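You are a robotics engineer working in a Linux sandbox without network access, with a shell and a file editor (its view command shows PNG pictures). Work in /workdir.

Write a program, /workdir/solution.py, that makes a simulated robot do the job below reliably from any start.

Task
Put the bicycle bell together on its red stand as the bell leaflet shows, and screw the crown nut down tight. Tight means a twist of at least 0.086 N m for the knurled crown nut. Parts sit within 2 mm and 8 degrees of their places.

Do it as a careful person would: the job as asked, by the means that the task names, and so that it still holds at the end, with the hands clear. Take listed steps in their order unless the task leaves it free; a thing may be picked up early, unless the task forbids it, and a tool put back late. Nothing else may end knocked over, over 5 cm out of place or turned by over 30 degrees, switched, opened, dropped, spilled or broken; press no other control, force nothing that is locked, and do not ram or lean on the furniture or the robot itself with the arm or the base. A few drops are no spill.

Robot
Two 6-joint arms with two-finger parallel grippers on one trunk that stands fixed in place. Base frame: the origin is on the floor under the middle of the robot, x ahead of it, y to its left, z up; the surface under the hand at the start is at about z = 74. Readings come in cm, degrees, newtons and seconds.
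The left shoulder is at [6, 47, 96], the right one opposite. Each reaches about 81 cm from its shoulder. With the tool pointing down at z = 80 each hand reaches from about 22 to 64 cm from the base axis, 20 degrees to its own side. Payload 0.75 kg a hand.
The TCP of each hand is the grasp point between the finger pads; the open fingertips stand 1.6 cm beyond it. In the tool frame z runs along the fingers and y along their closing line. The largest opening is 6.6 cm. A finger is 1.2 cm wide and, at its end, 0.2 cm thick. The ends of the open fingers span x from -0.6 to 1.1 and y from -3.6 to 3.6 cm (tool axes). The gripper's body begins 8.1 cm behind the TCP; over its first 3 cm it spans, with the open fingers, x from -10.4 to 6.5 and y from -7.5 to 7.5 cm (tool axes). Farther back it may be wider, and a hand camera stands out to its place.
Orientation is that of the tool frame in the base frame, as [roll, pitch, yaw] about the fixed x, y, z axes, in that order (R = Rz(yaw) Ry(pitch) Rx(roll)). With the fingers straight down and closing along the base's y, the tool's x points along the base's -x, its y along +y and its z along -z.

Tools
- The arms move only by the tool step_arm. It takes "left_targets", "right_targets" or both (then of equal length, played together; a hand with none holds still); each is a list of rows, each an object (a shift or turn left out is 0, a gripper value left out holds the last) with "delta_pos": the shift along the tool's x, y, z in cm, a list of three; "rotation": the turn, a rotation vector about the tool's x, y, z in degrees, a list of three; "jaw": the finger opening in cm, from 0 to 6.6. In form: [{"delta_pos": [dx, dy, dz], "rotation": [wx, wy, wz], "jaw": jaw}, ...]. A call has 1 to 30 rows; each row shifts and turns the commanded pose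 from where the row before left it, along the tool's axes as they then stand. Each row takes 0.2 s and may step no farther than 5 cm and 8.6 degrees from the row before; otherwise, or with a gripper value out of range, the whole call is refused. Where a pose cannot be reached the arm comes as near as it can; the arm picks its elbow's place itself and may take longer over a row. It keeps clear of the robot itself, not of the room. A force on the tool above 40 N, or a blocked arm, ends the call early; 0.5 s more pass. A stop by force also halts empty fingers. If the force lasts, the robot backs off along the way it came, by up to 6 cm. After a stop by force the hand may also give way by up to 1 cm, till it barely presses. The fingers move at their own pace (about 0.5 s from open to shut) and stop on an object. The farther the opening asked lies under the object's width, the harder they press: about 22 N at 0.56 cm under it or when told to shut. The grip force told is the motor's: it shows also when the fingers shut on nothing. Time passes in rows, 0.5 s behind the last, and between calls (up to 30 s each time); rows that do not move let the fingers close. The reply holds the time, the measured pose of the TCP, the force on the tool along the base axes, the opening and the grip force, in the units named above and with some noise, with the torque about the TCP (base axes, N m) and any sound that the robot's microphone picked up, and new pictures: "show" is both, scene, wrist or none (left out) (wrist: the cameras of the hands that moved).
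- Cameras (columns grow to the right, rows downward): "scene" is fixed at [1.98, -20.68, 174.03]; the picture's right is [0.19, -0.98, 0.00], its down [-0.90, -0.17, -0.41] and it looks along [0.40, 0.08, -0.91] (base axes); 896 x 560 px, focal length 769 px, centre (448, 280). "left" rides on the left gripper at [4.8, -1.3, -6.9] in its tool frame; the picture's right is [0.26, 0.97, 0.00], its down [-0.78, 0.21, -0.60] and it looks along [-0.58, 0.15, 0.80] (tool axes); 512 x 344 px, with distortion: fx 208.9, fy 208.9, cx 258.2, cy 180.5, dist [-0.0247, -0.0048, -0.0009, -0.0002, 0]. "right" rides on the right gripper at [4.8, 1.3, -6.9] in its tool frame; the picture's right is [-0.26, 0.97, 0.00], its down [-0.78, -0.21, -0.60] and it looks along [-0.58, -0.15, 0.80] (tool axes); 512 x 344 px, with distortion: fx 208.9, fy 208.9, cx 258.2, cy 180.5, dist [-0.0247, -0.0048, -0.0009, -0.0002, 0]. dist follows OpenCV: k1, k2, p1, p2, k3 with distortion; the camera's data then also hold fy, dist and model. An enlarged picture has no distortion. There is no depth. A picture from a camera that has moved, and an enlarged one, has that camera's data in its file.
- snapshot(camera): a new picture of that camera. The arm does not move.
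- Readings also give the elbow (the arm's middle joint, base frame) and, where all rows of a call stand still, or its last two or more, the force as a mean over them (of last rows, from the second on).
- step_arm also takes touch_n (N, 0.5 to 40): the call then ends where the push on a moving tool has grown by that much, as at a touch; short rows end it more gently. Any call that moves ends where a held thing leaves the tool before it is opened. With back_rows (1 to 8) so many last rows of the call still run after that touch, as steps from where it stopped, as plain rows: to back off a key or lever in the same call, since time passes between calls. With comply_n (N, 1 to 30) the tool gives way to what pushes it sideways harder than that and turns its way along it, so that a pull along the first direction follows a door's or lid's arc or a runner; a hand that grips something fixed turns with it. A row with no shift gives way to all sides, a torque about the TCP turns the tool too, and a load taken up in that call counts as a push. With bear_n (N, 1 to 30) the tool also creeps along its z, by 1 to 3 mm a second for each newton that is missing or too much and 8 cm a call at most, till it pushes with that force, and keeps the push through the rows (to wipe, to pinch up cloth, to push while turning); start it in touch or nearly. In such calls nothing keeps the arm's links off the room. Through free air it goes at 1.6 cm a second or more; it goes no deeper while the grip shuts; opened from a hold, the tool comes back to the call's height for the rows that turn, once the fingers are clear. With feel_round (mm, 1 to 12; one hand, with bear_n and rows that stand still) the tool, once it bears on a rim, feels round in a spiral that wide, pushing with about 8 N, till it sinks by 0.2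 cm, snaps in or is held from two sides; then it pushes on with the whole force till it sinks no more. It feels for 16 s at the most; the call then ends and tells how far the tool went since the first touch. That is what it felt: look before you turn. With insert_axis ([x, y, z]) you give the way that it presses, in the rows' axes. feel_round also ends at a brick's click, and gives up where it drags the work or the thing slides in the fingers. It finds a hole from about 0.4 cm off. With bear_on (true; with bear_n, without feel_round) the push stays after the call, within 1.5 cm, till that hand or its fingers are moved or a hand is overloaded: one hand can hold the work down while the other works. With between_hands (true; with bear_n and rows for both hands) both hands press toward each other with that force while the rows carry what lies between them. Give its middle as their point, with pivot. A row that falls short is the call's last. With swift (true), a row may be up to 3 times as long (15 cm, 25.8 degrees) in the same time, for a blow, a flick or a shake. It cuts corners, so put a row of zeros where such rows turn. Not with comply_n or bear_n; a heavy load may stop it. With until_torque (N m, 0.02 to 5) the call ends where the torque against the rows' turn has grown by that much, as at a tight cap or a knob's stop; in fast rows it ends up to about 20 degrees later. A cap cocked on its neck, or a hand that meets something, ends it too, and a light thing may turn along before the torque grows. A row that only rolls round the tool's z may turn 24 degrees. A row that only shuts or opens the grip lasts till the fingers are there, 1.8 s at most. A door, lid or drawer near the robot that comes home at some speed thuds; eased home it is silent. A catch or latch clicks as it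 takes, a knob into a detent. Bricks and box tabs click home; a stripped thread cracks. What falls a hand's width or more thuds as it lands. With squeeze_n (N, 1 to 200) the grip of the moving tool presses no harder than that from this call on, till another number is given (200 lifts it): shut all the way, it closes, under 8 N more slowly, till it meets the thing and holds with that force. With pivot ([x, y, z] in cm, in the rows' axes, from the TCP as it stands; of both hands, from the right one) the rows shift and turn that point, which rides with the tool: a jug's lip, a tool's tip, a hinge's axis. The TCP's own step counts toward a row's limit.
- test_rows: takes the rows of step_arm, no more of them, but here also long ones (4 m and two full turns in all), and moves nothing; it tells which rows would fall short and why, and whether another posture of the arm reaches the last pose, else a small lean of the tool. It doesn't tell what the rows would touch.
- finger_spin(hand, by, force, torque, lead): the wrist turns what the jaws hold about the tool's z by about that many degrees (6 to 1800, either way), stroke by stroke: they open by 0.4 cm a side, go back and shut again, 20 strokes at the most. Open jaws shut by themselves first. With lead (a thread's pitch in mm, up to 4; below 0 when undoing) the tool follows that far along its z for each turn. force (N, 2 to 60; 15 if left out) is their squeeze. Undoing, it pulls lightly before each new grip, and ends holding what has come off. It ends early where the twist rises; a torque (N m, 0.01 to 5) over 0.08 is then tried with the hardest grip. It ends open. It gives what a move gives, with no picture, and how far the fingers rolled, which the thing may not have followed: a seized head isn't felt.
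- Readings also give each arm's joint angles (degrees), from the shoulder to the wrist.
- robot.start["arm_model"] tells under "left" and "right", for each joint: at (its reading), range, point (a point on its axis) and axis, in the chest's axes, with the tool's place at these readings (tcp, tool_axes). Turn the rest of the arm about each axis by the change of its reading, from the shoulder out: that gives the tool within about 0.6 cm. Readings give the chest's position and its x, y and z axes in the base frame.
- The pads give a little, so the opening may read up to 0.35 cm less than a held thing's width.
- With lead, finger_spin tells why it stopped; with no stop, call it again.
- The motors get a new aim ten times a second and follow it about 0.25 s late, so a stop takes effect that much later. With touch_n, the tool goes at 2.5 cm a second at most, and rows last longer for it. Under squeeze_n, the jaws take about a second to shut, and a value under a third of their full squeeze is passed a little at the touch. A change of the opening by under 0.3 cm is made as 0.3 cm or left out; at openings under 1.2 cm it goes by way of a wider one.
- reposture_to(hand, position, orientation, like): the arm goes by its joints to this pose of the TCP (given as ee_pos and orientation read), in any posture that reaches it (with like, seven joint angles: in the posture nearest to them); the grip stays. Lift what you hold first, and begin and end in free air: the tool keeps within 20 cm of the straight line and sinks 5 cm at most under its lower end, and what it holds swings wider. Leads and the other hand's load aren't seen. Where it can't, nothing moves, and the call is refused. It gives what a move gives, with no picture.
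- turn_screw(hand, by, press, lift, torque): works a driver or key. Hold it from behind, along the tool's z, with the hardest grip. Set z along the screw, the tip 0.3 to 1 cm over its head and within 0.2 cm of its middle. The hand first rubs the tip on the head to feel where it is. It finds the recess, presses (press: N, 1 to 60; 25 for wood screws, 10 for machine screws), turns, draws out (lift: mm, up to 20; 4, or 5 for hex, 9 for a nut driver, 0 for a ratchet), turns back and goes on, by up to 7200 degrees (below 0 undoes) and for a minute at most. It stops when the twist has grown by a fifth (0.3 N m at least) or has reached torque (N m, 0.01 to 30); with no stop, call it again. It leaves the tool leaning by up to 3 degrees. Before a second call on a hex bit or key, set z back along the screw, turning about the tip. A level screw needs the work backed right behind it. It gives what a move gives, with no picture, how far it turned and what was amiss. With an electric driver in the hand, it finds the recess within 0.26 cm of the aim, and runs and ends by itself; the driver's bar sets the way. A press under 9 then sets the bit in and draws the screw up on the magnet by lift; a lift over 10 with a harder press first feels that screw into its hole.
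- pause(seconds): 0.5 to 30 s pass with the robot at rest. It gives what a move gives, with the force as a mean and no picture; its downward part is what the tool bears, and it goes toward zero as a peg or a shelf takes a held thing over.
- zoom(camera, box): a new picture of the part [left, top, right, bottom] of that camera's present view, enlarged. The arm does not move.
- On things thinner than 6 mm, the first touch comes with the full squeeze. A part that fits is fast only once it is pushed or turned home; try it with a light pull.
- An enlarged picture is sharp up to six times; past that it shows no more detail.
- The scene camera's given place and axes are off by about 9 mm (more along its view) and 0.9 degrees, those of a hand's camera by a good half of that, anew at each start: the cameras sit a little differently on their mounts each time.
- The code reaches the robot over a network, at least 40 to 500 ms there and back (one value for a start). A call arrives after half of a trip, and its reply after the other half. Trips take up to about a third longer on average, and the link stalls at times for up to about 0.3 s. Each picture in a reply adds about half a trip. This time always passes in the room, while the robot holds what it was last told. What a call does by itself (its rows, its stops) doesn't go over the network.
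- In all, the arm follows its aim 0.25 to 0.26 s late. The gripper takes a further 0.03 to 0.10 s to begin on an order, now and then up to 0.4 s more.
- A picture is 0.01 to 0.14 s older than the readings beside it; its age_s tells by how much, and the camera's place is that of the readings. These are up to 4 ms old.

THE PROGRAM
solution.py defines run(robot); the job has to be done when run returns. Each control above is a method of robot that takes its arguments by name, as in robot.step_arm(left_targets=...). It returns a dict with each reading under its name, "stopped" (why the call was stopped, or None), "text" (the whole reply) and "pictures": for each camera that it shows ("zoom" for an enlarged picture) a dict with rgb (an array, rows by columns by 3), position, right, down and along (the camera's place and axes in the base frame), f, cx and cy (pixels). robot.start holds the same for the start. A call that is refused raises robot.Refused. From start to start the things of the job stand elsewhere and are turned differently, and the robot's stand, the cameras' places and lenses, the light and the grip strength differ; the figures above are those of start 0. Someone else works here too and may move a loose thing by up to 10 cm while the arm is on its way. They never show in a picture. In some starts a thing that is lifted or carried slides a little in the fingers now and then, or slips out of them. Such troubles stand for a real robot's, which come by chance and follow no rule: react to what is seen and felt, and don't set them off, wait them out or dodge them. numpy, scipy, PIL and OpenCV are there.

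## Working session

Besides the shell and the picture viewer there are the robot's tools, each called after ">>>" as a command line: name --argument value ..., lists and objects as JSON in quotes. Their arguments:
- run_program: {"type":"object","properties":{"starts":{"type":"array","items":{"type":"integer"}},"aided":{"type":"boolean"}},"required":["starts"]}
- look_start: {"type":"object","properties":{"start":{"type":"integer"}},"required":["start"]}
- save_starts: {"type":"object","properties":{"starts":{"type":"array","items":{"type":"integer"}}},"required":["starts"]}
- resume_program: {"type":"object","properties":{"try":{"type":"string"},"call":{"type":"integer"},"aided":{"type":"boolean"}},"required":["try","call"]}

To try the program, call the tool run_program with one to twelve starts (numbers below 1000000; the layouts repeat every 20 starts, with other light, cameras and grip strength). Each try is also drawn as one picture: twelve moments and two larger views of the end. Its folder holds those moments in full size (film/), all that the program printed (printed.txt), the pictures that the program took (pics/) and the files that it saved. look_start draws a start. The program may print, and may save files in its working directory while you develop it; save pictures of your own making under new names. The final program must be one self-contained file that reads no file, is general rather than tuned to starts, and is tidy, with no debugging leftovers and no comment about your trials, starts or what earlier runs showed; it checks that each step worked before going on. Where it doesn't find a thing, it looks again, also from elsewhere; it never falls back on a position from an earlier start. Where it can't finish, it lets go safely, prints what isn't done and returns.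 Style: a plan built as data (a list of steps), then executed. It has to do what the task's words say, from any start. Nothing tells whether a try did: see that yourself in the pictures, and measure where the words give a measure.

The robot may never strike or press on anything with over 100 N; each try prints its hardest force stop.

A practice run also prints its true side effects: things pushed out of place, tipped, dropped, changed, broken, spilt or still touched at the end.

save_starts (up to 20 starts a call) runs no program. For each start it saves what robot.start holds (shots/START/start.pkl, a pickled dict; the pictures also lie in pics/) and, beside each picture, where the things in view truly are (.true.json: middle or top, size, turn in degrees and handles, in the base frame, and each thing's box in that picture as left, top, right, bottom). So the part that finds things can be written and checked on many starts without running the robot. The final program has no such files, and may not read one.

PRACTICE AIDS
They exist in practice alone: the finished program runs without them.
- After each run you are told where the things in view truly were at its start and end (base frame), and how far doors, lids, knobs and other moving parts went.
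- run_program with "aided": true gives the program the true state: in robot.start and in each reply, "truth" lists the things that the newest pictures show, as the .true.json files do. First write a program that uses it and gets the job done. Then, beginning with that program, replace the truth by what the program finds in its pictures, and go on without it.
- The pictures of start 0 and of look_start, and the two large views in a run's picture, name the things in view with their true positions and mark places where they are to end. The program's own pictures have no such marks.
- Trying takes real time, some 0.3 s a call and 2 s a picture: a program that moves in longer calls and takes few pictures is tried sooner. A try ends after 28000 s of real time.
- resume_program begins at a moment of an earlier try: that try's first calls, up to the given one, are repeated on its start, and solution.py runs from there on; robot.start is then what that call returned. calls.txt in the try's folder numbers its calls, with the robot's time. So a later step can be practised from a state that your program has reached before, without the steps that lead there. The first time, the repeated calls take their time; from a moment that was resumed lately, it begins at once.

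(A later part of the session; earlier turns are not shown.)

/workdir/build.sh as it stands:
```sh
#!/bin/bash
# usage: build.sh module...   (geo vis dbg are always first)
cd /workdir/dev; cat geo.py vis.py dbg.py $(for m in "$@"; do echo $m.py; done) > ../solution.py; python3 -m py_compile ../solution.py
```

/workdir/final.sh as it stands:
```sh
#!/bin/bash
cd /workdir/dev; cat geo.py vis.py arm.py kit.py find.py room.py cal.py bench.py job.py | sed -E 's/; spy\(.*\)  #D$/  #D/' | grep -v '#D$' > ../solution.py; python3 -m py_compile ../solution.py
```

```bash
cd /workdir && cat dev/job.py
```

```text
# ---------------------------------------------------------------- handling the parts

SQUEEZE = 10
# The twist of a tight nut and that of the wrist's own friction, in N m, and the height of the nut on the dome.
TIGHT, IDLE_TWIST, NUT_HOME = 0.086, 0.035, 8.9
# The highest cost of a way to move a part that is still worth trying.
AWKWARD = 25.0
# The heights over the board from which a part may be let go.
REST_HEIGHTS = np.array([0.05, 0.2, 0.4])

Way = namedtuple('Way', 'cost arm grip target')


def crowding(clearance):
    return np.where(clearance < 0.04, np.inf, (np.maximum(0.3 - clearance, 0) / 0.2) ** 2)


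class Seat:
    """A part's place and yaw, the heights of the pin ends that its mouth has to pass, and how far it may drop and sink.

    A part that sits on a pin of another one names that carrier and the pin's end on it. One with wide eyes may lean."""

    def __init__(self, name, place, tips, yaw=0.0, drop=0.3, sink=0.2, carrier=None, pin_end=None, leans=(0,)):
        self.name, self.pose, self.tips, self.sink = name, spun(yaw, place), np.array(tips), sink
        self.carrier, self.pin_end = carrier, pin_end
        self.heights, self.leans = np.geomspace(0.08, drop, 5), np.array(leans)


class Job(Bench):
    # Planning

    def target(self, seat):
        """The seat's pose, following the carrier's pin where there is one."""
        if seat.carrier is None:
            return seat.pose
        end = apply(self.parts[seat.carrier.name].pose, seat.pin_end)[:2]
        if seat.name != 'spring':
            return pose((*end, seat.pose[2, 3]))
        x, y = SPRING_PIN - end
        return spun(np.degrees(np.arctan2(y, x)), (*(end + SPRING_PIN) / 2, seat.pose[2, 3]))

    def free_spots(self, part):
        """A few places on the board with room for a part, and their costs, which are low where both hands reach."""
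        spots = cells(range(-11, 10, 2), range(-20, 21, 2))
        things = self.room.points([part.name])
        room = cKDTree(things[things[:, 2] > 0.1, :2]).query(spots[:, :2])[0] - part.radius
        reach = np.max([np.linalg.norm((spots - arm.shoulder)[:, :2], axis=1) for arm in self.arms.values()], axis=0)
        costs = np.maximum(3.5 - room, 0) ** 2 + np.clip((reach - 56) / 4, 0, 3) + RNG.uniform(0, 0.3, len(spots))
        chosen = []
        for k in np.argsort(costs):
            if len(chosen) < 4 and all(np.linalg.norm(spots[k] - spots[other]) > 7 for other in chosen):
                chosen.append(k)
        return spots[chosen], costs[chosen]

    def rests(self, part):
        """Poses in which to put a part down, and their costs, which are high where it won't fall upright."""
        spots, costs = self.free_spots(part)
        tilts = np.arange(-174, 181, 6)
        lying = np.r_[about(0, tilts), about(1, tilts)] @ pose(-part.middle)
        lying = pose(np.outer(-apply(lying, part.cloud)[..., 2].min(1), UP)) @ lying
        targets = pose(spots)[:, None, None] @ about(2, all_round(12) + RNG.uniform(0, 30))[:, None] @ lying
        costs = costs[:, None, None] + np.interp(slant(targets), (0, 36, 54, 180), (0, 5, 11, 18))
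        return targets.reshape(-1, 4, 4), costs.ravel()

    def taking(self, part, grip):
        """The cost of the room that the fingers have around a part, and how far they should be open."""
        hand, width = part.pose @ part.grips[grip], part.widths[grip]
        if gripper_distance(apply(inverse(part.grips[grip]), part.cloud), width + 0.2, width + 1).min() < 0:
            return np.inf, None
        hands = np.array([drawn_back(hand, height) for height in (0, 1, 3)])
        return min((crowding(self.room.clearance(hands, width, width + spare, [part.name]).min()) + cost, width + spare)
                   for spare, cost in ((0.9, 0), (0.6, 1), (0.35, 4)))

    def letting_go(self, part, hand, width, heights):
        """The cost of letting go at this pose of the hand or a little higher, and how much higher."""
        hands = pose(np.outer(heights, UP)) @ hand
        clearance = self.room.clearance(hands, width, width + part.slack, [part.name])
        costs = crowding(clearance) + (np.maximum(0.17 - clearance, 0) / 0.06) ** 2 + 4 * heights
        return costs.min(), heights[costs.argmin()]

    def grips_for(self, arm, part):
        """The grips that an arm may use on a part: their numbers, poses, widths, and what each costs at the least."""
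        if arm.load:
            return [None], inverse(arm.held)[None], np.array([arm.width]), np.zeros(1)
        hands = part.pose @ part.grips
        costs = (part.costs + 0.6 * arm.strain(hands) + 0.3 * (arm is not self.arm)
                 + ((180 - slant(hands)) / 50) ** 2 + (arm.obliquity(hands) / 50) ** 2
                 + AWKWARD * (headroom(hands, part.widths.min()) < 0))
        numbers = np.flatnonzero(costs < AWKWARD)
        return numbers, part.grips[numbers], part.widths[numbers], costs[numbers]

    def best_way(self, part, targets, costs, heights, watch):
        """The cheapest way to take a part to one of the targets. To watch is to want the camera right over it."""
        best, picks, places = Way(AWKWARD, None, None, None), {None: 0}, {}
        for arm in [self.arm] if self.arm.load else self.arms.values():
            numbers, grips, widths, fetching = self.grips_for(arm, part)
            pairs = np.argwhere(targets[:, 2, :3] @ grips[:, :3, 2].T < -0.55)
            least = costs[pairs[:, 0]] + fetching[pairs[:, 1]]
            order = np.argsort(least)
            for first in range(0, len(order), 5000):
                batch = order[first:first + 5000]
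                batch = batch[least[batch] + [picks.get(numbers[grip], 0) for grip in pairs[batch, 1]] < best.cost]
                if least[order[first]] >= best.cost:
                    break
                hands = targets[pairs[batch, 0]] @ grips[pairs[batch, 1]]
                totals = (least[batch] + arm.strain(hands) + watch * (arm.obliquity(hands) / 20) ** 2
                          + AWKWARD * (headroom(raised(hands, heights[-1]), widths.min()) < 0))
                for k in np.argsort(totals):
                    if totals[k] >= best.cost:
                        break
                    target, grip = pairs[batch[k]]
                    if numbers[grip] not in picks:
                        picks[numbers[grip]] = self.taking(part, numbers[grip])[0]
                    cost, key = totals[k] + picks[numbers[grip]], (*np.round(hands[k, :3], 2).ravel(), widths[grip])
                    if cost < best.cost and key not in places:
                        places[key] = self.letting_go(part, hands[k], widths[grip], heights)[0]
                    if cost + places.get(key, 0) < best.cost:
                        best = Way(cost + places[key], arm, numbers[grip], targets[target])
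        note('way', part.name, 'seat' if watch else 'rest', float(best.cost), *(() if best.arm is None else (best.arm.hand, 'tilt %d' % slant(best.target), best.target[:2, 3])))  #D
        return best if best.arm else None

    def way_to_seat(self, seat):
        part = self.parts[seat.name]
        targets = self.target(seat) @ part.twins[:, None] @ about(0, seat.leans)
        costs = np.tile((seat.leans / 9) ** 2, part.turns)
        return self.best_way(part, targets.reshape(-1, 4, 4), costs, seat.heights, True)

    def way_to_rest(self, part):
        return self.best_way(part, *self.rests(part), REST_HEIGHTS, False)

    def choose(self, seat, detour):
        """The way to the seat, or to the board if that is cheaper even with the cost of a detour; and which it is."""
        part = self.parts[seat.name]
        direct = self.way_to_seat(seat)
        relay = None if direct and direct.cost < detour else self.way_to_rest(part)
        if relay and not (direct and direct.cost < relay.cost + detour):
            return relay, False
        if direct is None:
            self.room.put(part, None)
            raise Setback(f'there is no way to move the {part.name}')
        return direct, True

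    # Acting

    def grasp(self, part, way):
        arm, hand, width = way.arm, part.grips[way.grip], part.widths[way.grip]
        self.use(arm)
        _LOG['tag'] = 'pick ' + part.name  #D
        opening = self.taking(part, way.grip)[1]
        tilt, height = (0.5, 0.04) if slant(part.pose) < 1 else (3, 0.1)
        self.room.go(arm, drawn_back(part.pose @ hand, 3.0), opening)
        note('pick', part.name, arm.hand, 'q', arm.q.round(), 'w', width, 'tool z', hand[:3, 2], 'y', hand[:3, 1])  #D
        seen = self.look_at(part, part.pose, sigmas(0.12, 0.12, height, tilt, tilt, 3),
                            sigmas(0.3, 0.3, height, tilt, tilt, 6))
        if part.apart(seen, part.pose) > 15:
            self.room.put(part, seen)
            raise Setback(f'the {part.name} has moved')
        arm.shift(drawn_back(seen @ hand, 0.45))
        arm.halt()
        seen = self.look_at(part, seen, sigmas(0.05, 0.05, height / 2, tilt / 2, tilt / 2, 1),
                            sigmas(0.15, 0.15, height, tilt, tilt, 4))
        arrived = arm.settle(seen @ hand, 0.07, 0.05, rounds=25) < 0.35
        held = inverse(arm.pose) @ seen
        self.room.put(part, None)
        if arrived:
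            arm.grip(0, squeeze_n=SQUEEZE)
            arm.wait(1.0)
        note('gripped', part.name, arm.jaw, arm.reply[arm.hand + '_grip_force'], gap(inverse(arm.pose) @ seen, held, np.zeros(3)))  #D
        if not (arrived and max(width - 0.45, 0.3) < arm.jaw < width + 0.15):
            part.shun(way.grip)
            arm.grip(opening)
            raise Setback(f'the fingers missed the {part.name}')
        arm.load, arm.held, arm.width = part, held, width

    def pick(self, part, way):
        self.grasp(part, way)
        self.arm.shift(raised(self.arm.pose, max(10.2 - part.spot[2], 2) if part.spot[2] > 6 else 2), 0.15)
        self.arm.halt()
        self.check_load()

    def release(self):
        """Lets go and draws the hand back."""
        arm, part = self.arm, self.arm.load
        self.room.put(part, arm.pose @ arm.held)
        arm.load = None
        arm.grip(arm.width + part.slack)
        note('released', arm.jaw, gap(arm.pose @ arm.held, part.pose, part.pose[:3, 3]))  #D
        arm.shift(drawn_back(arm.pose, max(10.5 - arm.pose[2, 3], 2) if arm.pose[2, 3] > 6 else 2), 0.25)

    def lay_down(self):
        """Puts the held part on the board, as nearly upright as the hand can."""
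        arm, part = self.arm, self.arm.load
        _LOG['tag'] = 'lay ' + part.name  #D
        way = self.way_to_rest(part)
        if way is None:
            raise Setback(f'there is no way to put the {part.name} down')
        hand = way.target @ inverse(arm.held)
        hand = raised(hand, self.letting_go(part, hand, arm.width, REST_HEIGHTS)[1])
        self.room.go(arm, raised(hand, 1.5))
        arm.shift(raised(hand, 0.3))
        arm.settle(hand, 0.3, 0.06, slides=2, rounds=12)
        arm.picture(apply(way.target, part.middle), 2.1 * part.radius + 2)  #D
        self.release()
        self.room.put(part, None)
        part.spot[2] = 0

    def hover(self, seat):
        """Holds the part over its seat, and returns its pose there and the height to let go from."""
        arm, part = self.arm, self.arm.load
        for _ in range(4):
            way = self.way_to_seat(seat)
            if way is None:
                break
            target = way.target
            self.room.go(arm, raised(target @ inverse(arm.held), seat.tips[0] - apply(target, part.mouth)[2] + 0.9))
            self.check_stand()
            moved = self.check_load()
            cost, height = self.letting_go(part, target @ inverse(arm.held), arm.width, seat.heights)
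            note('hover q', arm.q.round(), 'oblique %d' % arm.obliquity(arm.pose), 'release', height, float(cost), 'moved', moved)  #D
            if moved < 0.3 and cost < AWKWARD:
                return target, height
        raise Setback(f'the {part.name} lies badly in the fingers')

    def bring(self, goal, across, along, **options):
        """Brings the held part to a pose over the stand, minding its mouth above all."""
        arm = self.arm
        hand, mouth = self.drift @ goal @ inverse(arm.held), apply(arm.held, arm.load.mouth)
        return arm.settle(hand, across, along, mouth, **options)

    def mouth_off(self, goal):
        """How far the held part's mouth is from where it would be at that pose, as seen right now."""
        arm = self.arm
        self.check_stand()
        self.check_load()
        return apply(arm.pose @ arm.held, arm.load.mouth) - apply(self.drift @ goal, arm.load.mouth)

    def engage(self, target, tip, across):
        """Lowers the part's mouth over the end of a pin, and tells whether it went freely."""
        rise = tip - apply(target, self.arm.load.mouth)[2]
        above, below = raised(target, rise + 0.25), raised(target, rise - 0.25)
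        for _ in range(3):
            self.bring(above, across, 0.1)
            miss = self.mouth_off(above)
            note('above', miss)  #D
            if np.linalg.norm(miss[:2]) < across + 0.04:
                break
        self.bring(below, 1.5 * across, 0.06, slides=0 if across < 0.1 else 2)
        miss = self.mouth_off(below)
        note('engaged', miss)  #D
        return miss[2] < 0.18 and np.linalg.norm(miss[:2]) < 0.2

    def insert(self, seat):
        arm, part = self.arm, self.arm.load
        _LOG['tag'] = 'insert ' + part.name  #D
        for _ in range(3):
            target, height = self.hover(seat)
            if (all(self.engage(target, tip, 0.04 if tip == seat.tips[-1] else 0.1) for tip in seat.tips)
                    and self.bring(raised(target, height), 0.15, 0.08, slides=2, rounds=15) < 0.35):
                arm.picture(apply(target, part.middle), 2.1 * part.radius + 1)  #D
                self.release()
                self.room.put(part, self.target(seat))
                return
            arm.shift(raised(arm.pose, seat.tips[0] - seat.tips[-1] + 0.9))
        raise Setback(f'the {part.name} does not go onto its pin')

    def inspect(self, seat):
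        """Checks from the side that a part sits in its place, and from elsewhere if it doesn't seem to."""
        part = self.parts[seat.name]
        _LOG['tag'] = 'inspect ' + part.name  #D
        guess, sight = part.pose, np.zeros(3)
        point = apply(guess, part.middle)
        for _ in range(2):
            self.overlook(point, 14, 42, sight)
            seen = self.look_on_stand(part, guess, sigmas(0.04, 0.04, 0.08, 2, 2, 5), sigmas(0.1, 0.1, 0.4, 6, 6, 8))
            note('INSPECT', part.name, self.miss(seat) if seen else 'UNSEEN'); spy(self.arm, part.name)  #D
            if seen and self.is_seated(seat):
                return
            sight = unit(self.arm.camera_at(self.arm.q)[:3, 3] - point)
        raise Setback(f'the {part.name} does not sit in its place')

    def miss(self, seat):
        """The step from a part's place to where it is thought to be."""
        part, target = self.parts[seat.name], self.target(seat)
        return gap(part.nearest_twin(part.pose, target), target, target[:3, 3])

    def is_seated(self, seat):
        miss = self.miss(seat)
        return (np.linalg.norm(miss[:2]) < 0.2 and -seat.sink < miss[2] < 0.2 and np.linalg.norm(miss[3:5]) < 11
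                and (abs(miss[5]) < 8 or not seat.carrier))

    def straighten(self, seat, allowed=3):
        """Checks a part on its pin, and turns it there for as long as it points off by more than is allowed."""
        part = self.parts[seat.name]
        if part.pose is None or not self.is_seated(seat):
            self.room.put(part, seat.pose)
        for limit in np.linspace(allowed, 6.5, 6):
            self.inspect(seat)
            angle = self.miss(seat)[5]
            if abs(angle) < limit:
                return
            way = self.best_way(part, part.pose @ about(2, [np.clip(-angle, -25, 25)]), np.zeros(1), seat.heights, True)
            if way is None:
                continue
            self.grasp(part, way)
            arm = self.arm
            where = part.nearest_twin(arm.pose @ arm.held, seat.pose)
            step = np.r_[0, 0, 0.03, 0, 0, np.clip(wrap(heading(seat.pose) - heading(where)), -28, 28)]
            note('STRAIGHTEN', part.name, step)  #D
            goal = nudge(step, where[:3, 3]) @ arm.pose
            try:
                arm.shift(goal, 0.1)
                arm.settle(goal, 0.15, 0.12, apply(arm.held, part.mouth), slides=2, rounds=8)
            finally:
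                self.release()
        raise Setback(f'the {part.name} points the wrong way')

    def back_off(self):
        """Notes a part that has left the fingers, lets go of what isn't meant to be held, and lifts the hand clear."""
        arm = self.arm
        arm.wait(1.0)
        if arm.load and arm.jaw < 0.55 * arm.width:
            spot = arm.load.under(arm.pose @ arm.held)
            spot[2] = ground(spot)
            arm.load.spot, arm.load = spot, None
            note('DROPPED', spot)  #D
        if arm.squeeze > 2 and not arm.load:
            arm.grip(arm.jaw + 0.8)
        if arm.pose[2, 3] < 12:
            arm.shift(drawn_back(arm.pose, 3))
            arm.halt()

    # Steps of the plan

    def make_room(self):
        for arm in self.arms.values():
            arm.halt()
            self.room.park(arm)

    def calibrate(self, hand):
        _LOG['tag'] = 'cal'  #D
        self.use(self.arms[hand])
        calibrate(self.arm, self.room)
        find_fingertips(self.arm, self.room)

    def take_stock(self, *names):
        """Finds the parts that lie about. One that isn't found now is searched for when its turn comes."""
        pictures = self.survey(cells((-12, -4, 4, 12), range(-32, 25, 8)))
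        for name in names:
            self.follow_leads(self.parts[name], pictures)

    def mount(self, seat):
        """Takes a part from wherever it lies to its seat, by way of the board if it has to be turned over."""
        part = self.parts[seat.name]
        note('=====', part.name)  #D
        for detour in (7, 10, 14, 18, 25):
            if self.arm.load:
                self.lay_down()
            if part.pose is None:
                self.search(part)
            if self.is_seated(seat):
                break
            way, direct = self.choose(seat, detour)
            self.pick(part, way)
            if direct:
                self.insert(seat)
                break
        else:
            raise Setback(f'the {part.name} does not come to lie upright')
        if part.turns > 2 or seat.carrier:
            self.inspect(seat)
        else:
            self.straighten(seat)
        self.fitted.add(part)

    def sight_nut(self):
        """Where the arm sees the nut on its thread, and how high it stands there."""
        nut = self.parts['nut']
        if not self.look_on_stand(nut, pose(UP * nut.pose[2, 3]), sigmas(0.03, 0.03, 0.1, 0.3, 0.3, 5),
                                  sigmas(0.15, 0.15, 0.2, 0, 0, 4)):
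            raise Setback('the nut is not on its thread')
        note('NUT', nut.pose[:3, 3]); spy(self.arm, 'nut', 'dome', 'stand')  #D
        return (self.drift @ nut.pose)[:3, 3], nut.pose[2, 3]

    def take_nut(self, hand, squeeze):
        """Grips the nut, aiming a little low, since turning makes the hand climb."""
        arm = self.arm
        arm.settle(hand, 0.07, 0.08, rounds=12)
        aim, play = arm.chain.holding(arm.q)
        arm.take_aim(aim + 0.35 * play * (0, 1, 1, 0, 0, 0))
        arm.grip(0, squeeze_n=squeeze)

    def run_down(self, point, low):
        """One long stroke with a light grip. It returns whether the nut resisted, and the twists of free turning."""
        arm, twists = self.arm, []
        self.take_nut(arm.wrench(point, -155), 15 if low else 9)
        axis, jaw = apply(inverse(arm.pose), point), arm.jaw
        for _ in range(15 if low else 6):
            free = arm.spin(20, 5, until_torque=0.04) if low else arm.spin(52, 11, until_torque=0.05)
            moved = apply(arm.pose, axis) - point
            note('   spun', free, arm.twist, arm.jaw, moved)  #D
            if not free or np.linalg.norm(moved[:2]) > 0.25 or abs(arm.jaw - jaw) > 0.12:
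                return True, twists
            if not low:
                twists.append(arm.twist)
            if abs(moved[2]) > 0.2:
                break
        return False, twists

    def pull_tight(self, point):
        """One short, slow stroke with the hardest grip. It returns the highest twist that lasted."""
        arm, twists = self.arm, []
        self.take_nut(arm.wrench(point, -10) @ pose((-0.3, 0, 0)), 200)
        for _ in range(6):
            arm.spin(4, 2)
            twists.append(arm.twist)
        note('   hard', twists, arm.jaw, arm.reply[arm.hand + '_grip_force'])  #D
        arm.halt()
        return np.mean(sorted(twists)[-2:])

    def screw_down(self, seat):
        """Runs the nut down, then pulls it well past tight, or as far past as the fingers can before they slip."""
        nut = self.parts[seat.name]
        if nut.pose is None:
            self.mount(seat)
        _LOG['tag'] = 'screw'  #D
        self.use(min(self.arms.values(), key=lambda arm: np.linalg.norm(arm.shoulder)))
        arm, resisted, idle, pulls = self.arm, False, [IDLE_TWIST], []
        start = arm.wrench(UP * (nut.pose[2, 3] + 0.42), -155)
        self.room.go(arm, raised(start, 2), 2.6)
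        arm.shift(raised(start, 0.3))
        for _ in range(45):
            arm.spin((-10 if resisted else -155) - arm.q[5] - arm.errors[5], 22)
            arm.halt()
            point, height = self.sight_nut()
            try:
                if resisted:
                    pulls.append((self.pull_tight(point + 0.42 * UP) - np.mean(idle), height))
                    twist, height = np.mean(pulls[-3:], axis=0)
                    note('PULL', len(pulls), pulls[-1][0], twist, height, 'idle', np.mean(idle))  #D
                    firm = sum(pull > 0.075 for pull, _ in pulls)
                    if firm > 2 and twist > max(0.145 - 0.005 * firm, TIGHT) and height < NUT_HOME + 0.15:
                        return
                    resisted = pulls[-1][0] > 0.045
                else:
                    resisted, twists = self.run_down(point + 0.42 * UP, height < NUT_HOME + 0.15)
                    idle += twists
            finally:
                arm.grip(2.6)
        raise Setback('the nut does not get tight')

    def withdraw(self):
        if self.arm.load:
            self.lay_down()
        self.back_off()
        self.room.park(self.arm)


# ---------------------------------------------------------------- the plan

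LEVER_SEAT = Seat('lever', (*LEVER_PIN, PLATE), [7.08], yaw=-136.3)
SPRING_SEAT = Seat('spring', (-0.09, -1.61, 6.45), [7.07], drop=0.35, carrier=LEVER_SEAT, pin_end=(*EAR_PIN, 0.7),
                   leans=range(-12, 13, 3))
GEAR_SEAT = Seat('gear', (*GEAR_PIN, PLATE), [7.08], yaw=8.2, drop=0.5)
PINION_SEAT = Seat('pinion', (0, 0, 6.49), [9.7, 8.75], yaw=12.9, drop=1.2)
ROTOR_SEAT = Seat('rotor', (0, 0, 7.11), [9.7, 8.75], yaw=90, drop=0.6)
FIRST_RING_SEAT = Seat('first ring', (0, 1.5, 7.36), [7.96], carrier=ROTOR_SEAT, pin_end=(1.5, 0, 0.7))
SECOND_RING_SEAT = Seat('second ring', (0, -1.5, 7.36), [7.96], carrier=ROTOR_SEAT, pin_end=(-1.5, 0, 0.7))
DOME_SEAT = Seat('dome', (0, 0, 6.7), [9.7], drop=0.5)
NUT_SEAT = Seat('nut', (0, 0, 9.38), [9.7], drop=0.08, sink=0.8)

# Each step is its name, the method that does it, and that method's arguments.
PLAN = [
    ('make room', Job.make_room),
    ('calibrate the left arm', Job.calibrate, 'left'),
    ('calibrate the right arm', Job.calibrate, 'right'),
    ('find the loose parts', Job.take_stock, 'dome', 'lever', 'nut', 'spring'),
    ('fit the lever', Job.mount, LEVER_SEAT),
    ('fit the spring', Job.mount, SPRING_SEAT),
    ('check the lever', Job.straighten, LEVER_SEAT, 4),
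    ('fit the gear', Job.mount, GEAR_SEAT),
    ('fit the pinion', Job.mount, PINION_SEAT),
    ('check the lever again', Job.straighten, LEVER_SEAT, 5),
    ('fit the rotor', Job.mount, ROTOR_SEAT),
    ('fit the first ring', Job.mount, FIRST_RING_SEAT),
    ('check the rotor', Job.straighten, ROTOR_SEAT),
    ('fit the second ring', Job.mount, SECOND_RING_SEAT),
    ('check the rotor again', Job.straighten, ROTOR_SEAT),
    ('check the lever once more', Job.straighten, LEVER_SEAT, 5),
    ('fit the dome', Job.mount, DOME_SEAT),
    ('start the nut', Job.mount, NUT_SEAT),
    ('screw the nut down tight', Job.screw_down, NUT_SEAT),
    ('clear the hands', Job.withdraw),
]


def attempt(job, name, action, *arguments, tries=9):
    """Tries a step till it works, backing off after trouble of any kind, and tells whether it did."""
    for number in range(tries):
        try:
            if number:
                job.back_off()
            action(job, *arguments)
            return True
        except Exception as trouble:
            note('SETBACK', name, str(trouble)[:200])  #D
            if not isinstance(trouble, Setback): import traceback; note(traceback.format_exc())  #D
            print(f'Setback ({name}): {str(trouble)[:80]}')
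    return False


def run(robot):
    job = Job(robot)
    for number, step in enumerate(PLAN):
        save(job, number)  #D
        if not attempt(job, *step):
            attempt(job, *PLAN[-1])
            print('Not done:', ', '.join(name for name, *_ in PLAN[number:-1]))
            return
    print('The bell is put together and its nut is tight.')
```

```bash
cd /workdir && ./final.sh && python3 unused.py; ./build.sh arm kit find room cal bench job && cp -r dev dev_037 && wc -l solution.py && df -h /workdir | tail -1
```

```text
unused def run
undefined []
2023 solution.py
/dev/vda        252G  6.7G   75G   9% /
```

>>> run_program --starts '[600,602,604,605,607,609,610,611,614,615,616,617]' --aided true

```text
start 600: the program ran to its end; ended at 2390 s after 1329 calls; force stops 0; side effects: none; picture: runs/037_start600/film.png
truly, at the start (base frame, cm): thumb lever middle [50.6, -33.3, 74.7], turned 52.0 degrees; return spring middle [45.7, -14.9, 75.2], turned -16.0 degrees; white gear middle [35.5, 7.5, 75.9], turned -90.0 degrees; brass pinion middle [35.5, 15.0, 76.0], turned -90.0 degrees; green rotor middle [43.5, 8.5, 76.2], turned -90.0 degrees; striker ring middle [43.8, 16.0, 75.9], turned -90.0 degrees; striker ring middle [50.6, 16.0, 75.9], turned -90.0 degrees; chrome dome middle [53.1, 0.6, 76.0], turned -5.0 degrees; knurled crown nut middle [51.4, 9.5, 75.5], turned -136.0 degrees; bell stand middle [44.0, -4.0, 79.7], turned -90.0 degrees; bell board middle [43.0, -4.0, 75.1], turned -90.0 degrees; folded orange t-shirt middle [72.5, 24.2, 77.1], turned -89.0 degrees
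truly, at the end (base frame, cm): thumb lever middle [41.4, -5.4, 81.8], turned -89.0 degrees; chrome dome middle [43.9, -4.1, 82.7], turned 3.0 degrees; knurled crown nut middle [43.9, -4.1, 84.4], turned 157.0 degrees; cage nut middle [54.0, -56.5, 76.1], turned -90.0 degrees; cage nut middle [54.0, -63.0, 76.1], turned -90.0 degrees; dust shield middle [60.5, -56.5, 75.9], turned -90.0 degrees; worn pulley middle [55.0, -70.5, 76.1], turned -90.0 degrees; dust shield middle [60.5, -63.0, 75.9], turned -90.0 degrees
The bell is put together and its nut is tight.

start 602: the program ran to its end; ended at 2117 s after 1232 calls; force stops 0; side effects: none; picture: runs/037_start602/film.png
truly, at the start (base frame, cm): thumb lever middle [47.8, -31.8, 75.3], turned 126.0 degrees; return spring middle [52.2, -23.5, 75.2], turned -10.0 degrees; white gear middle [35.5, 7.5, 75.9], turned -90.0 degrees; brass pinion middle [35.5, 15.0, 76.0], turned -90.0 degrees; green rotor middle [43.5, 8.5, 76.2], turned -90.0 degrees; striker ring middle [43.8, 16.0, 75.9], turned -90.0 degrees; striker ring middle [50.6, 16.0, 75.9], turned -90.0 degrees; chrome dome middle [31.5, -28.1, 75.9], turned -7.0 degrees; knurled crown nut middle [47.6, 6.4, 75.5], turned 13.0 degrees; bell stand middle [44.0, -4.0, 79.7], turned -90.0 degrees; bell board middle [43.0, -4.0, 75.1], turned -90.0 degrees; bell leaflet middle [70.0, -31.5, 87.3], turned -90.0 degrees
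truly, at the end (base frame, cm): thumb lever middle [41.4, -5.5, 81.8], turned -88.0 degrees; chrome dome middle [43.9, -4.1, 82.7], turned -121.0 degrees; knurled crown nut middle [43.9, -4.1, 84.4], turned -4.0 degrees; cage nut middle [54.0, -56.5, 76.1], turned -90.0 degrees; cage nut middle [54.0, -63.0, 76.1], turned -90.0 degrees; dust shield middle [60.5, -56.5, 75.9], turned -90.0 degrees; worn pulley middle [55.0, -70.5, 76.1], turned -90.0 degrees; dust shield middle [60.5, -63.0, 75.9], turned -90.0 degrees
The bell is put together and its nut is tight.

start 604: the program ran to its end; ended at 1975 s after 1235 calls; force stops 0; side effects: none; picture: runs/037_start604/film.png
truly, at the start (base frame, cm): thumb lever middle [54.6, -5.7, 75.6], turned -37.0 degrees; return spring middle [55.4, -13.0, 75.2], turned 174.0 degrees; white gear middle [35.5, 7.5, 75.9], turned -90.0 degrees; brass pinion middle [35.5, 15.0, 76.0], turned -90.0 degrees; green rotor middle [43.5, 8.5, 76.2], turned -90.0 degrees; striker ring middle [43.8, 16.0, 75.9], turned -90.0 degrees; striker ring middle [50.6, 16.0, 75.9], turned -90.0 degrees; chrome dome middle [46.7, -22.7, 76.0], turned 78.0 degrees; knurled crown nut middle [50.5, 6.4, 75.5], turned 95.0 degrees; bell stand middle [44.0, -4.0, 79.7], turned -90.0 degrees; bell board middle [43.0, -4.0, 75.1], turned -90.0 degrees; folded orange t-shirt middle [72.5, 24.2, 77.1], turned -89.0 degrees
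truly, at the end (base frame, cm): thumb lever middle [41.4, -5.5, 81.8], turned -88.0 degrees; chrome dome middle [43.9, -4.1, 82.7], turned -66.0 degrees; knurled crown nut middle [43.9, -4.1, 84.4], turned 50.0 degrees; cage nut middle [54.0, -56.5, 76.1], turned -90.0 degrees; cage nut middle [54.0, -63.0, 76.1], turned -90.0 degrees; dust shield middle [60.5, -56.5, 75.9], turned -90.0 degrees; worn pulley middle [55.0, -70.5, 76.1], turned -90.0 degrees; dust shield middle [60.5, -63.0, 75.9], turned -90.0 degrees
The bell is put together and its nut is tight.

start 605: the program ran to its end; ended at 2468 s after 1736 calls; force stops 0; side effects: none; picture: runs/037_start605/film.png
truly, at the start (base frame, cm): thumb lever middle [39.5, -28.3, 74.7], turned 163.0 degrees; return spring middle [35.1, -11.7, 75.2], turned 140.0 degrees; white gear middle [40.5, 12.5, 75.9], turned -90.0 degrees; brass pinion middle [40.5, 20.0, 76.0], turned -90.0 degrees; green rotor middle [48.5, 13.5, 76.2], turned -90.0 degrees; striker ring middle [48.8, 21.0, 75.9], turned -90.0 degrees; striker ring middle [55.6, 21.0, 75.9], turned -90.0 degrees; chrome dome middle [59.5, -10.1, 76.0], turned 110.0 degrees; knurled crown nut middle [40.1, -5.8, 75.5], turned -83.0 degrees; bell stand middle [49.0, 1.0, 79.7], turned -90.0 degrees; bell board middle [48.0, 1.0, 75.1], turned -90.0 degrees
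truly, at the end (base frame, cm): thumb lever middle [46.4, -0.2, 81.8], turned -88.0 degrees; chrome dome middle [48.8, 1.1, 82.7], turned 124.0 degrees; knurled crown nut middle [48.8, 1.1, 84.4], turned 54.0 degrees; cage nut middle [59.0, -51.5, 76.1], turned -90.0 degrees; cage nut middle [59.0, -58.0, 76.1], turned -90.0 degrees; worn pulley middle [60.0, -65.5, 76.1], turned -90.0 degrees
Setback (fit the gear): stopped in row 22 (left hand): the held thing left the tool; the commanded pose 
The bell is put together and its nut is tight.

start 607: the program ran to its end; ended at 1889 s after 1241 calls; force stops 0; side effects: none; picture: runs/037_start607/film.png
truly, at the start (base frame, cm): thumb lever middle [42.9, -19.5, 75.6], turned 160.0 degrees; return spring middle [51.6, 1.8, 74.9], turned -164.0 degrees; white gear middle [30.5, 17.5, 75.9], turned -90.0 degrees; brass pinion middle [30.5, 25.0, 76.0], turned -90.0 degrees; green rotor middle [38.5, 18.5, 76.2], turned -90.0 degrees; striker ring middle [38.8, 26.0, 75.9], turned -90.0 degrees; striker ring middle [45.6, 26.0, 75.9], turned -90.0 degrees; chrome dome middle [46.0, -7.4, 76.0], turned 126.0 degrees; knurled crown nut middle [49.8, -15.1, 75.5], turned -171.0 degrees; bell stand middle [39.0, 6.0, 79.7], turned -90.0 degrees; bell board middle [38.0, 6.0, 75.1], turned -90.0 degrees; bell leaflet middle [65.0, -21.5, 87.3], turned -90.0 degrees
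truly, at the end (base frame, cm): thumb lever middle [36.5, 4.7, 81.8], turned -88.0 degrees; chrome dome middle [38.9, 6.1, 82.7], turned 134.0 degrees; knurled crown nut middle [39.0, 6.1, 84.4], turned -123.0 degrees; cage nut middle [49.0, -46.5, 76.1], turned -90.0 degrees; cage nut middle [49.0, -53.0, 76.1], turned -90.0 degrees; worn pulley middle [50.0, -60.5, 76.1], turned -90.0 degrees; dust shield middle [55.5, -46.5, 75.9], turned -90.0 degrees; dust shield middle [55.5, -53.0, 75.9], turned -90.0 degrees; pulley middle [50.5, -69.0, 76.1], turned -90.0 degrees; dust shield middle [62.0, -46.5, 75.9], turned -90.0 degrees; dust shield middle [62.0, -53.0, 75.9], turned -90.0 degrees; derailleur stand middle [61.5, -65.5, 79.6], turned -90.0 degrees
The bell is put together and its nut is tight.

start 609: the program ran to its end; ended at 928 s after 526 calls; force stops 0; side effects: none; picture: runs/037_start609/film.png
truly, at the start (base frame, cm): thumb lever middle [41.9, 15.3, 75.6], turned 164.0 degrees; return spring middle [29.2, -6.6, 74.3], turned 100.0 degrees; white gear middle [35.5, 7.5, 75.9], turned -90.0 degrees; brass pinion middle [35.5, 15.0, 76.0], turned -90.0 degrees; green rotor middle [43.5, 8.5, 76.2], turned -90.0 degrees; striker ring middle [43.8, 16.0, 75.9], turned -90.0 degrees; striker ring middle [50.6, 16.0, 75.9], turned -90.0 degrees; chrome dome middle [44.3, -16.4, 76.0], turned -107.0 degrees; knurled crown nut middle [28.8, -13.2, 74.6], turned 167.0 degrees; bell stand middle [44.0, -4.0, 79.7], turned -90.0 degrees; bell board middle [43.0, -4.0, 75.1], turned -90.0 degrees
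truly, at the end (base frame, cm): thumb lever middle [41.5, -5.4, 81.8], turned -88.0 degrees; return spring middle [28.7, -6.5, 74.3], turned 93.0 degrees; white gear middle [35.5, 7.5, 75.9], turned -90.0 degrees; brass pinion middle [35.5, 15.0, 76.0], turned -90.0 degrees; green rotor middle [43.5, 8.5, 76.2], turned -90.0 degrees; striker ring middle [43.8, 16.0, 75.9], turned -90.0 degrees; striker ring middle [50.6, 16.0, 75.9], turned -90.0 degrees; chrome dome middle [44.3, -16.4, 76.0], turned -107.0 degrees; knurled crown nut middle [28.8, -13.2, 74.6], turned 167.0 degrees; cage nut middle [54.0, -56.5, 76.1], turned -90.0 degrees; cage nut middle [54.0, -63.0, 76.1], turned -90.0 degrees; dust shield middle [60.5, -56.5, 75.9], turned -90.0 degrees; worn pulley middle [55.0, -70.5, 76.1], turned -90.0 degrees; dust shield middle [60.5, -63.0, 75.9], turned -90.0 degrees
Setback (fit the spring): the spring is not where it was expected
Setback (fit the spring): the spring is not where it was expected
Setback (fit the spring): the spring has moved
Setback (fit the spring): there is no way to move the spring
Setback (fit the spring): stopped in row 5 (right hand): the held thing left the tool; the commanded pose 
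Setback (fit the spring): the spring is not where it was expected
Setback (fit the spring): the spring is not where it was expected
Setback (fit the spring): the spring is not where it was expected
Setback (fit the spring): stopped in row 7 (left hand): the held thing left the tool; the commanded pose i
Not done: fit the spring, check the lever, fit the gear, fit the pinion, check the lever again, fit the rotor, fit the first ring, check the rotor, fit the second ring, check the rotor again, check the lever once more, fit the dome, start the nut, screw the nut down tight

start 610: the program ran to its end; ended at 2036 s after 1278 calls; force stops 0; side effects: none; picture: runs/037_start610/film.png
truly, at the start (base frame, cm): thumb lever middle [41.2, -15.7, 75.6], turned -110.0 degrees; return spring middle [31.0, -6.1, 75.2], turned 13.0 degrees; white gear middle [35.5, 7.5, 75.9], turned -90.0 degrees; brass pinion middle [35.5, 15.0, 76.0], turned -90.0 degrees; green rotor middle [43.5, 8.5, 76.2], turned -90.0 degrees; striker ring middle [43.8, 16.0, 75.9], turned -90.0 degrees; striker ring middle [50.6, 16.0, 75.9], turned -90.0 degrees; chrome dome middle [31.7, -34.1, 75.1], turned -58.0 degrees; knurled crown nut middle [35.9, -19.0, 76.4], turned -169.0 degrees; bell stand middle [44.0, -4.0, 79.7], turned -90.0 degrees; bell board middle [43.0, -4.0, 75.1], turned -90.0 degrees; bell leaflet middle [70.0, -31.5, 87.3], turned -90.0 degrees
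truly, at the end (base frame, cm): thumb lever middle [41.4, -5.4, 81.8], turned -92.0 degrees; return spring middle [43.8, -5.8, 81.6], turned -179.0 degrees; white gear middle [43.8, -2.7, 81.5], turned -58.0 degrees; green rotor middle [43.9, -4.1, 82.5], turned -88.0 degrees; striker ring middle [43.9, -2.7, 82.5], turned -45.0 degrees; chrome dome middle [44.0, -4.1, 82.7], turned 170.0 degrees; knurled crown nut middle [43.9, -4.1, 84.4], turned 31.0 degrees; cage nut middle [54.0, -56.5, 76.1], turned -90.0 degrees; cage nut middle [54.0, -63.0, 76.1], turned -90.0 degrees; dust shield middle [60.5, -56.5, 75.9], turned -90.0 degrees; worn pulley middle [55.0, -70.5, 76.1], turned -90.0 degrees; dust shield middle [60.5, -63.0, 75.9], turned -90.0 degrees
The bell is put together and its nut is tight.

start 611: the program ran to its end; ended at 2143 s after 1310 calls; force stops 0; side effects: none; picture: runs/037_start611/film.png
truly, at the start (base frame, cm): thumb lever middle [52.1, 10.3, 75.6], turned -127.0 degrees; return spring middle [44.3, -29.9, 75.2], turned 75.0 degrees; white gear middle [35.5, 7.5, 75.9], turned -90.0 degrees; brass pinion middle [35.5, 15.0, 76.0], turned -90.0 degrees; green rotor middle [43.5, 8.5, 76.2], turned -90.0 degrees; striker ring middle [43.8, 16.0, 75.9], turned -90.0 degrees; striker ring middle [50.6, 16.0, 75.9], turned -90.0 degrees; chrome dome middle [51.2, -16.2, 76.0], turned 28.0 degrees; knurled crown nut middle [31.8, -2.5, 75.5], turned 26.0 degrees; bell stand middle [44.0, -4.0, 79.7], turned -90.0 degrees; bell board middle [43.0, -4.0, 75.1], turned -90.0 degrees; folded orange t-shirt middle [72.5, 24.2, 77.1], turned -89.0 degrees
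truly, at the end (base frame, cm): thumb lever middle [41.4, -5.5, 81.8], turned -89.0 degrees; return spring middle [43.8, -5.8, 81.7], turned 1.0 degrees; white gear middle [43.8, -2.6, 81.5], turned -58.0 degrees; brass pinion middle [43.9, -4.2, 81.7], turned 64.0 degrees; green rotor middle [43.9, -4.1, 82.5], turned -91.0 degrees; striker ring middle [43.9, -2.6, 82.5], turned -46.0 degrees; striker ring middle [43.9, -5.6, 82.5], turned 157.0 degrees; chrome dome middle [43.9, -4.2, 82.7], turned 26.0 degrees; knurled crown nut middle [43.9, -4.1, 84.4], turned 73.0 degrees; cage nut middle [54.0, -56.5, 76.1], turned -90.0 degrees; cage nut middle [54.0, -63.0, 76.1], turned -90.0 degrees; dust shield middle [60.5, -56.5, 75.9], turned -90.0 degrees; worn pulley middle [55.0, -70.5, 76.1], turned -90.0 degrees; dust shield middle [60.5, -63.0, 75.9], turned -90.0 degrees
Setback (fit the dome): stopped in row 9 (right hand): the held thing left the tool; the commanded pose 
The bell is put together and its nut is tight.

start 614: the program ran to its end; ended at 1208 s after 662 calls; force stops 0; side effects: none; picture: runs/037_start614/film.png
truly, at the start (base frame, cm): thumb lever middle [29.9, -3.8, 75.6], turned 77.0 degrees; return spring middle [35.7, -37.2, 74.3], turned -97.0 degrees; white gear middle [30.5, 2.5, 75.9], turned -90.0 degrees; brass pinion middle [30.5, 10.0, 76.0], turned -90.0 degrees; green rotor middle [38.5, 3.5, 76.2], turned -90.0 degrees; striker ring middle [38.8, 11.0, 75.9], turned -90.0 degrees; striker ring middle [45.6, 11.0, 75.9], turned -90.0 degrees; chrome dome middle [45.0, -34.3, 76.0], turned -135.0 degrees; knurled crown nut middle [52.7, -12.0, 74.8], turned -85.0 degrees; bell stand middle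 [39.0, -9.0, 79.7], turned -90.0 degrees; bell board middle [38.0, -9.0, 75.1], turned -90.0 degrees; folded orange t-shirt middle [67.5, 19.2, 77.1], turned -89.0 degrees; folded orange t-shirt middle [68.0, 19.8, 75.0], turned -91.0 degrees; bell leaflet middle [65.0, -36.5, 87.3], turned -90.0 degrees; orange t-shirt middle [68.7, -3.5, 76.6], its own corners (two of the hem, then the upper outer ends) [[66.4, 2.0, 74.6], [71.1, -0.5, 74.2], [65.3, -4.4, 74.1], [83.3, -3.3, 74.7]], the middle of its top edge [72.5, -7.4, 74.2], 20% lying open
truly, at the end (base frame, cm): thumb lever middle [27.6, -5.0, 75.6], turned -59.0 degrees; return spring middle [35.7, -37.2, 74.3], turned -97.0 degrees; white gear middle [30.5, 2.5, 75.9], turned -90.0 degrees; brass pinion middle [30.5, 10.0, 76.0], turned -90.0 degrees; green rotor middle [38.5, 3.5, 76.2], turned -90.0 degrees; striker ring middle [38.8, 11.0, 75.9], turned -90.0 degrees; striker ring middle [45.6, 11.0, 75.9], turned -90.0 degrees; chrome dome middle [45.0, -34.3, 76.0], turned -135.0 degrees; knurled crown nut middle [52.7, -12.0, 74.8], turned -85.0 degrees; cage nut middle [49.0, -61.5, 76.1], turned -90.0 degrees; cage nut middle [49.0, -68.0, 76.1], turned -90.0 degrees; dust shield middle [55.5, -61.5, 75.9], turned -90.0 degrees; bell leaflet middle [65.0, -36.5, 87.3], turned -90.0 degrees; dust shield middle [55.5, -68.0, 75.9], turned -90.0 degrees; worn pulley middle [50.0, -75.5, 76.1], turned -90.0 degrees; dust shield middle [62.0, -61.5, 75.9], turned -90.0 degrees
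Setback (fit the lever): the lever has shifted in the fingers
Setback (fit the lever): the lever has shifted in the fingers
Setback (fit the lever): the lever has shifted in the fingers
Setback (fit the lever): the lever has shifted in the fingers
Setback (fit the lever): the lever has shifted in the fingers
Setback (fit the lever): the lever has shifted in the fingers
Setback (fit the lever): the lever has shifted in the fingers
Setback (fit the lever): the lever has shifted in the fingers
Setback (fit the lever): the stand is not where it was
Not done: fit the lever, fit the spring, check the lever, fit the gear, fit the pinion, check the lever again, fit the rotor, fit the first ring, check the rotor, fit the second ring, check the rotor again, check the lever once more, fit the dome, start the nut, screw the nut down tight

start 615: the program ran to its end; ended at 2127 s after 1321 calls; force stops 0; side effects: none; picture: runs/037_start615/film.png
truly, at the start (base frame, cm): thumb lever middle [49.3, 13.0, 75.6], turned -156.0 degrees; return spring middle [32.1, -20.3, 75.2], turned -13.0 degrees; white gear middle [35.5, 7.5, 75.9], turned -90.0 degrees; brass pinion middle [35.5, 15.0, 76.0], turned -90.0 degrees; green rotor middle [43.5, 8.5, 76.2], turned -90.0 degrees; striker ring middle [43.8, 16.0, 75.9], turned -90.0 degrees; striker ring middle [50.6, 16.0, 75.9], turned -90.0 degrees; chrome dome middle [56.3, 2.8, 75.9], turned 71.0 degrees; knurled crown nut middle [50.6, -17.0, 75.5], turned -35.0 degrees; bell stand middle [44.0, -4.0, 79.7], turned -90.0 degrees; bell board middle [43.0, -4.0, 75.1], turned -90.0 degrees
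truly, at the end (base frame, cm): thumb lever middle [41.4, -5.5, 81.8], turned -89.0 degrees; return spring middle [43.9, -5.8, 81.7], turned -180.0 degrees; white gear middle [43.8, -2.6, 81.5], turned -59.0 degrees; brass pinion middle [43.9, -4.1, 81.7], turned -38.0 degrees; green rotor middle [43.9, -4.2, 82.5], turned -91.0 degrees; striker ring middle [43.9, -2.7, 82.5], turned -45.0 degrees; striker ring middle [43.8, -5.6, 82.5], turned 157.0 degrees; chrome dome middle [43.9, -4.1, 82.7], turned 93.0 degrees; knurled crown nut middle [43.9, -4.1, 84.4], turned -127.0 degrees; cage nut middle [54.0, -56.5, 76.1], turned -90.0 degrees; cage nut middle [54.0, -63.0, 76.1], turned -90.0 degrees; dust shield middle [60.5, -56.5, 75.9], turned -90.0 degrees; worn pulley middle [55.0, -70.5, 76.1], turned -90.0 degrees; dust shield middle [60.5, -63.0, 75.9], turned -90.0 degrees
The bell is put together and its nut is tight.

start 616: the program ran to its end; ended at 1895 s after 1240 calls; force stops 0; side effects: none; picture: runs/037_start616/film.png
truly, at the start (base frame, cm): thumb lever middle [43.5, -25.6, 75.5], turned -2.0 degrees; return spring middle [52.3, -26.1, 74.3], turned -144.0 degrees; white gear middle [40.5, 12.5, 75.9], turned -90.0 degrees; brass pinion middle [40.5, 20.0, 76.0], turned -90.0 degrees; green rotor middle [48.5, 13.5, 76.2], turned -90.0 degrees; striker ring middle [48.8, 21.0, 75.9], turned -90.0 degrees; striker ring middle [55.6, 21.0, 75.9], turned -90.0 degrees; chrome dome middle [36.1, 6.0, 76.0], turned -169.0 degrees; knurled crown nut middle [36.8, -16.9, 75.5], turned -153.0 degrees; bell stand middle [49.0, 1.0, 79.7], turned -90.0 degrees; bell board middle [48.0, 1.0, 75.1], turned -90.0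 degrees
truly, at the end (base frame, cm): thumb lever middle [46.5, -0.2, 81.8], turned -88.0 degrees; chrome dome middle [48.9, 1.1, 82.7], turned 109.0 degrees; knurled crown nut middle [48.9, 1.1, 84.4], turned 56.0 degrees; cage nut middle [59.0, -51.5, 76.1], turned -90.0 degrees; cage nut middle [59.0, -58.0, 76.1], turned -90.0 degrees; worn pulley middle [60.0, -65.5, 76.1], turned -90.0 degrees
Setback (fit the spring): the fingers missed the spring
The bell is put together and its nut is tight.

start 617: the program ran to its end; ended at 2673 s after 1447 calls; force stops 0; side effects: none; picture: runs/037_start617/film.png
truly, at the start (base frame, cm): thumb lever middle [47.0, -18.4, 74.5], turned 36.0 degrees; return spring middle [37.7, 1.1, 75.2], turned -159.0 degrees; white gear middle [35.5, 22.5, 75.9], turned -90.0 degrees; brass pinion middle [35.5, 30.0, 76.0], turned -90.0 degrees; green rotor middle [43.5, 23.5, 76.2], turned -90.0 degrees; striker ring middle [43.8, 31.0, 75.9], turned -90.0 degrees; striker ring middle [50.6, 31.0, 75.9], turned -90.0 degrees; chrome dome middle [33.1, 7.4, 76.0], turned -59.0 degrees; knurled crown nut middle [52.5, 11.4, 75.5], turned -52.0 degrees; bell stand middle [44.0, 11.0, 79.7], turned -90.0 degrees; bell board middle [43.0, 11.0, 75.1], turned -90.0 degrees; bell leaflet middle [70.0, -16.5, 87.3], turned -90.0 degrees; folded orange t-shirt middle [72.5, 39.2, 77.1], turned -89.0 degrees
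truly, at the end (base frame, cm): thumb lever middle [41.4, 9.8, 81.8], turned -88.0 degrees; chrome dome middle [43.9, 11.1, 82.7], turned 146.0 degrees; knurled crown nut middle [43.9, 11.1, 84.4], turned -10.0 degrees; cage nut middle [54.0, -48.0, 76.1], turned -90.0 degrees; cage nut middle [54.0, -41.5, 76.1], turned -90.0 degrees; worn pulley middle [55.0, -55.5, 76.1], turned -90.0 degrees; pulley middle [55.5, -64.0, 76.1], turned -90.0 degrees; dust shield middle [60.5, -48.0, 75.9], turned -90.0 degrees; dust shield middle [60.5, -41.5, 75.9], turned -90.0 degrees; pulley middle [55.5, -72.0, 76.1], turned -90.0 degrees
Setback (fit the spring): the fingers missed the spring
The bell is put together and its nut is tight.
```

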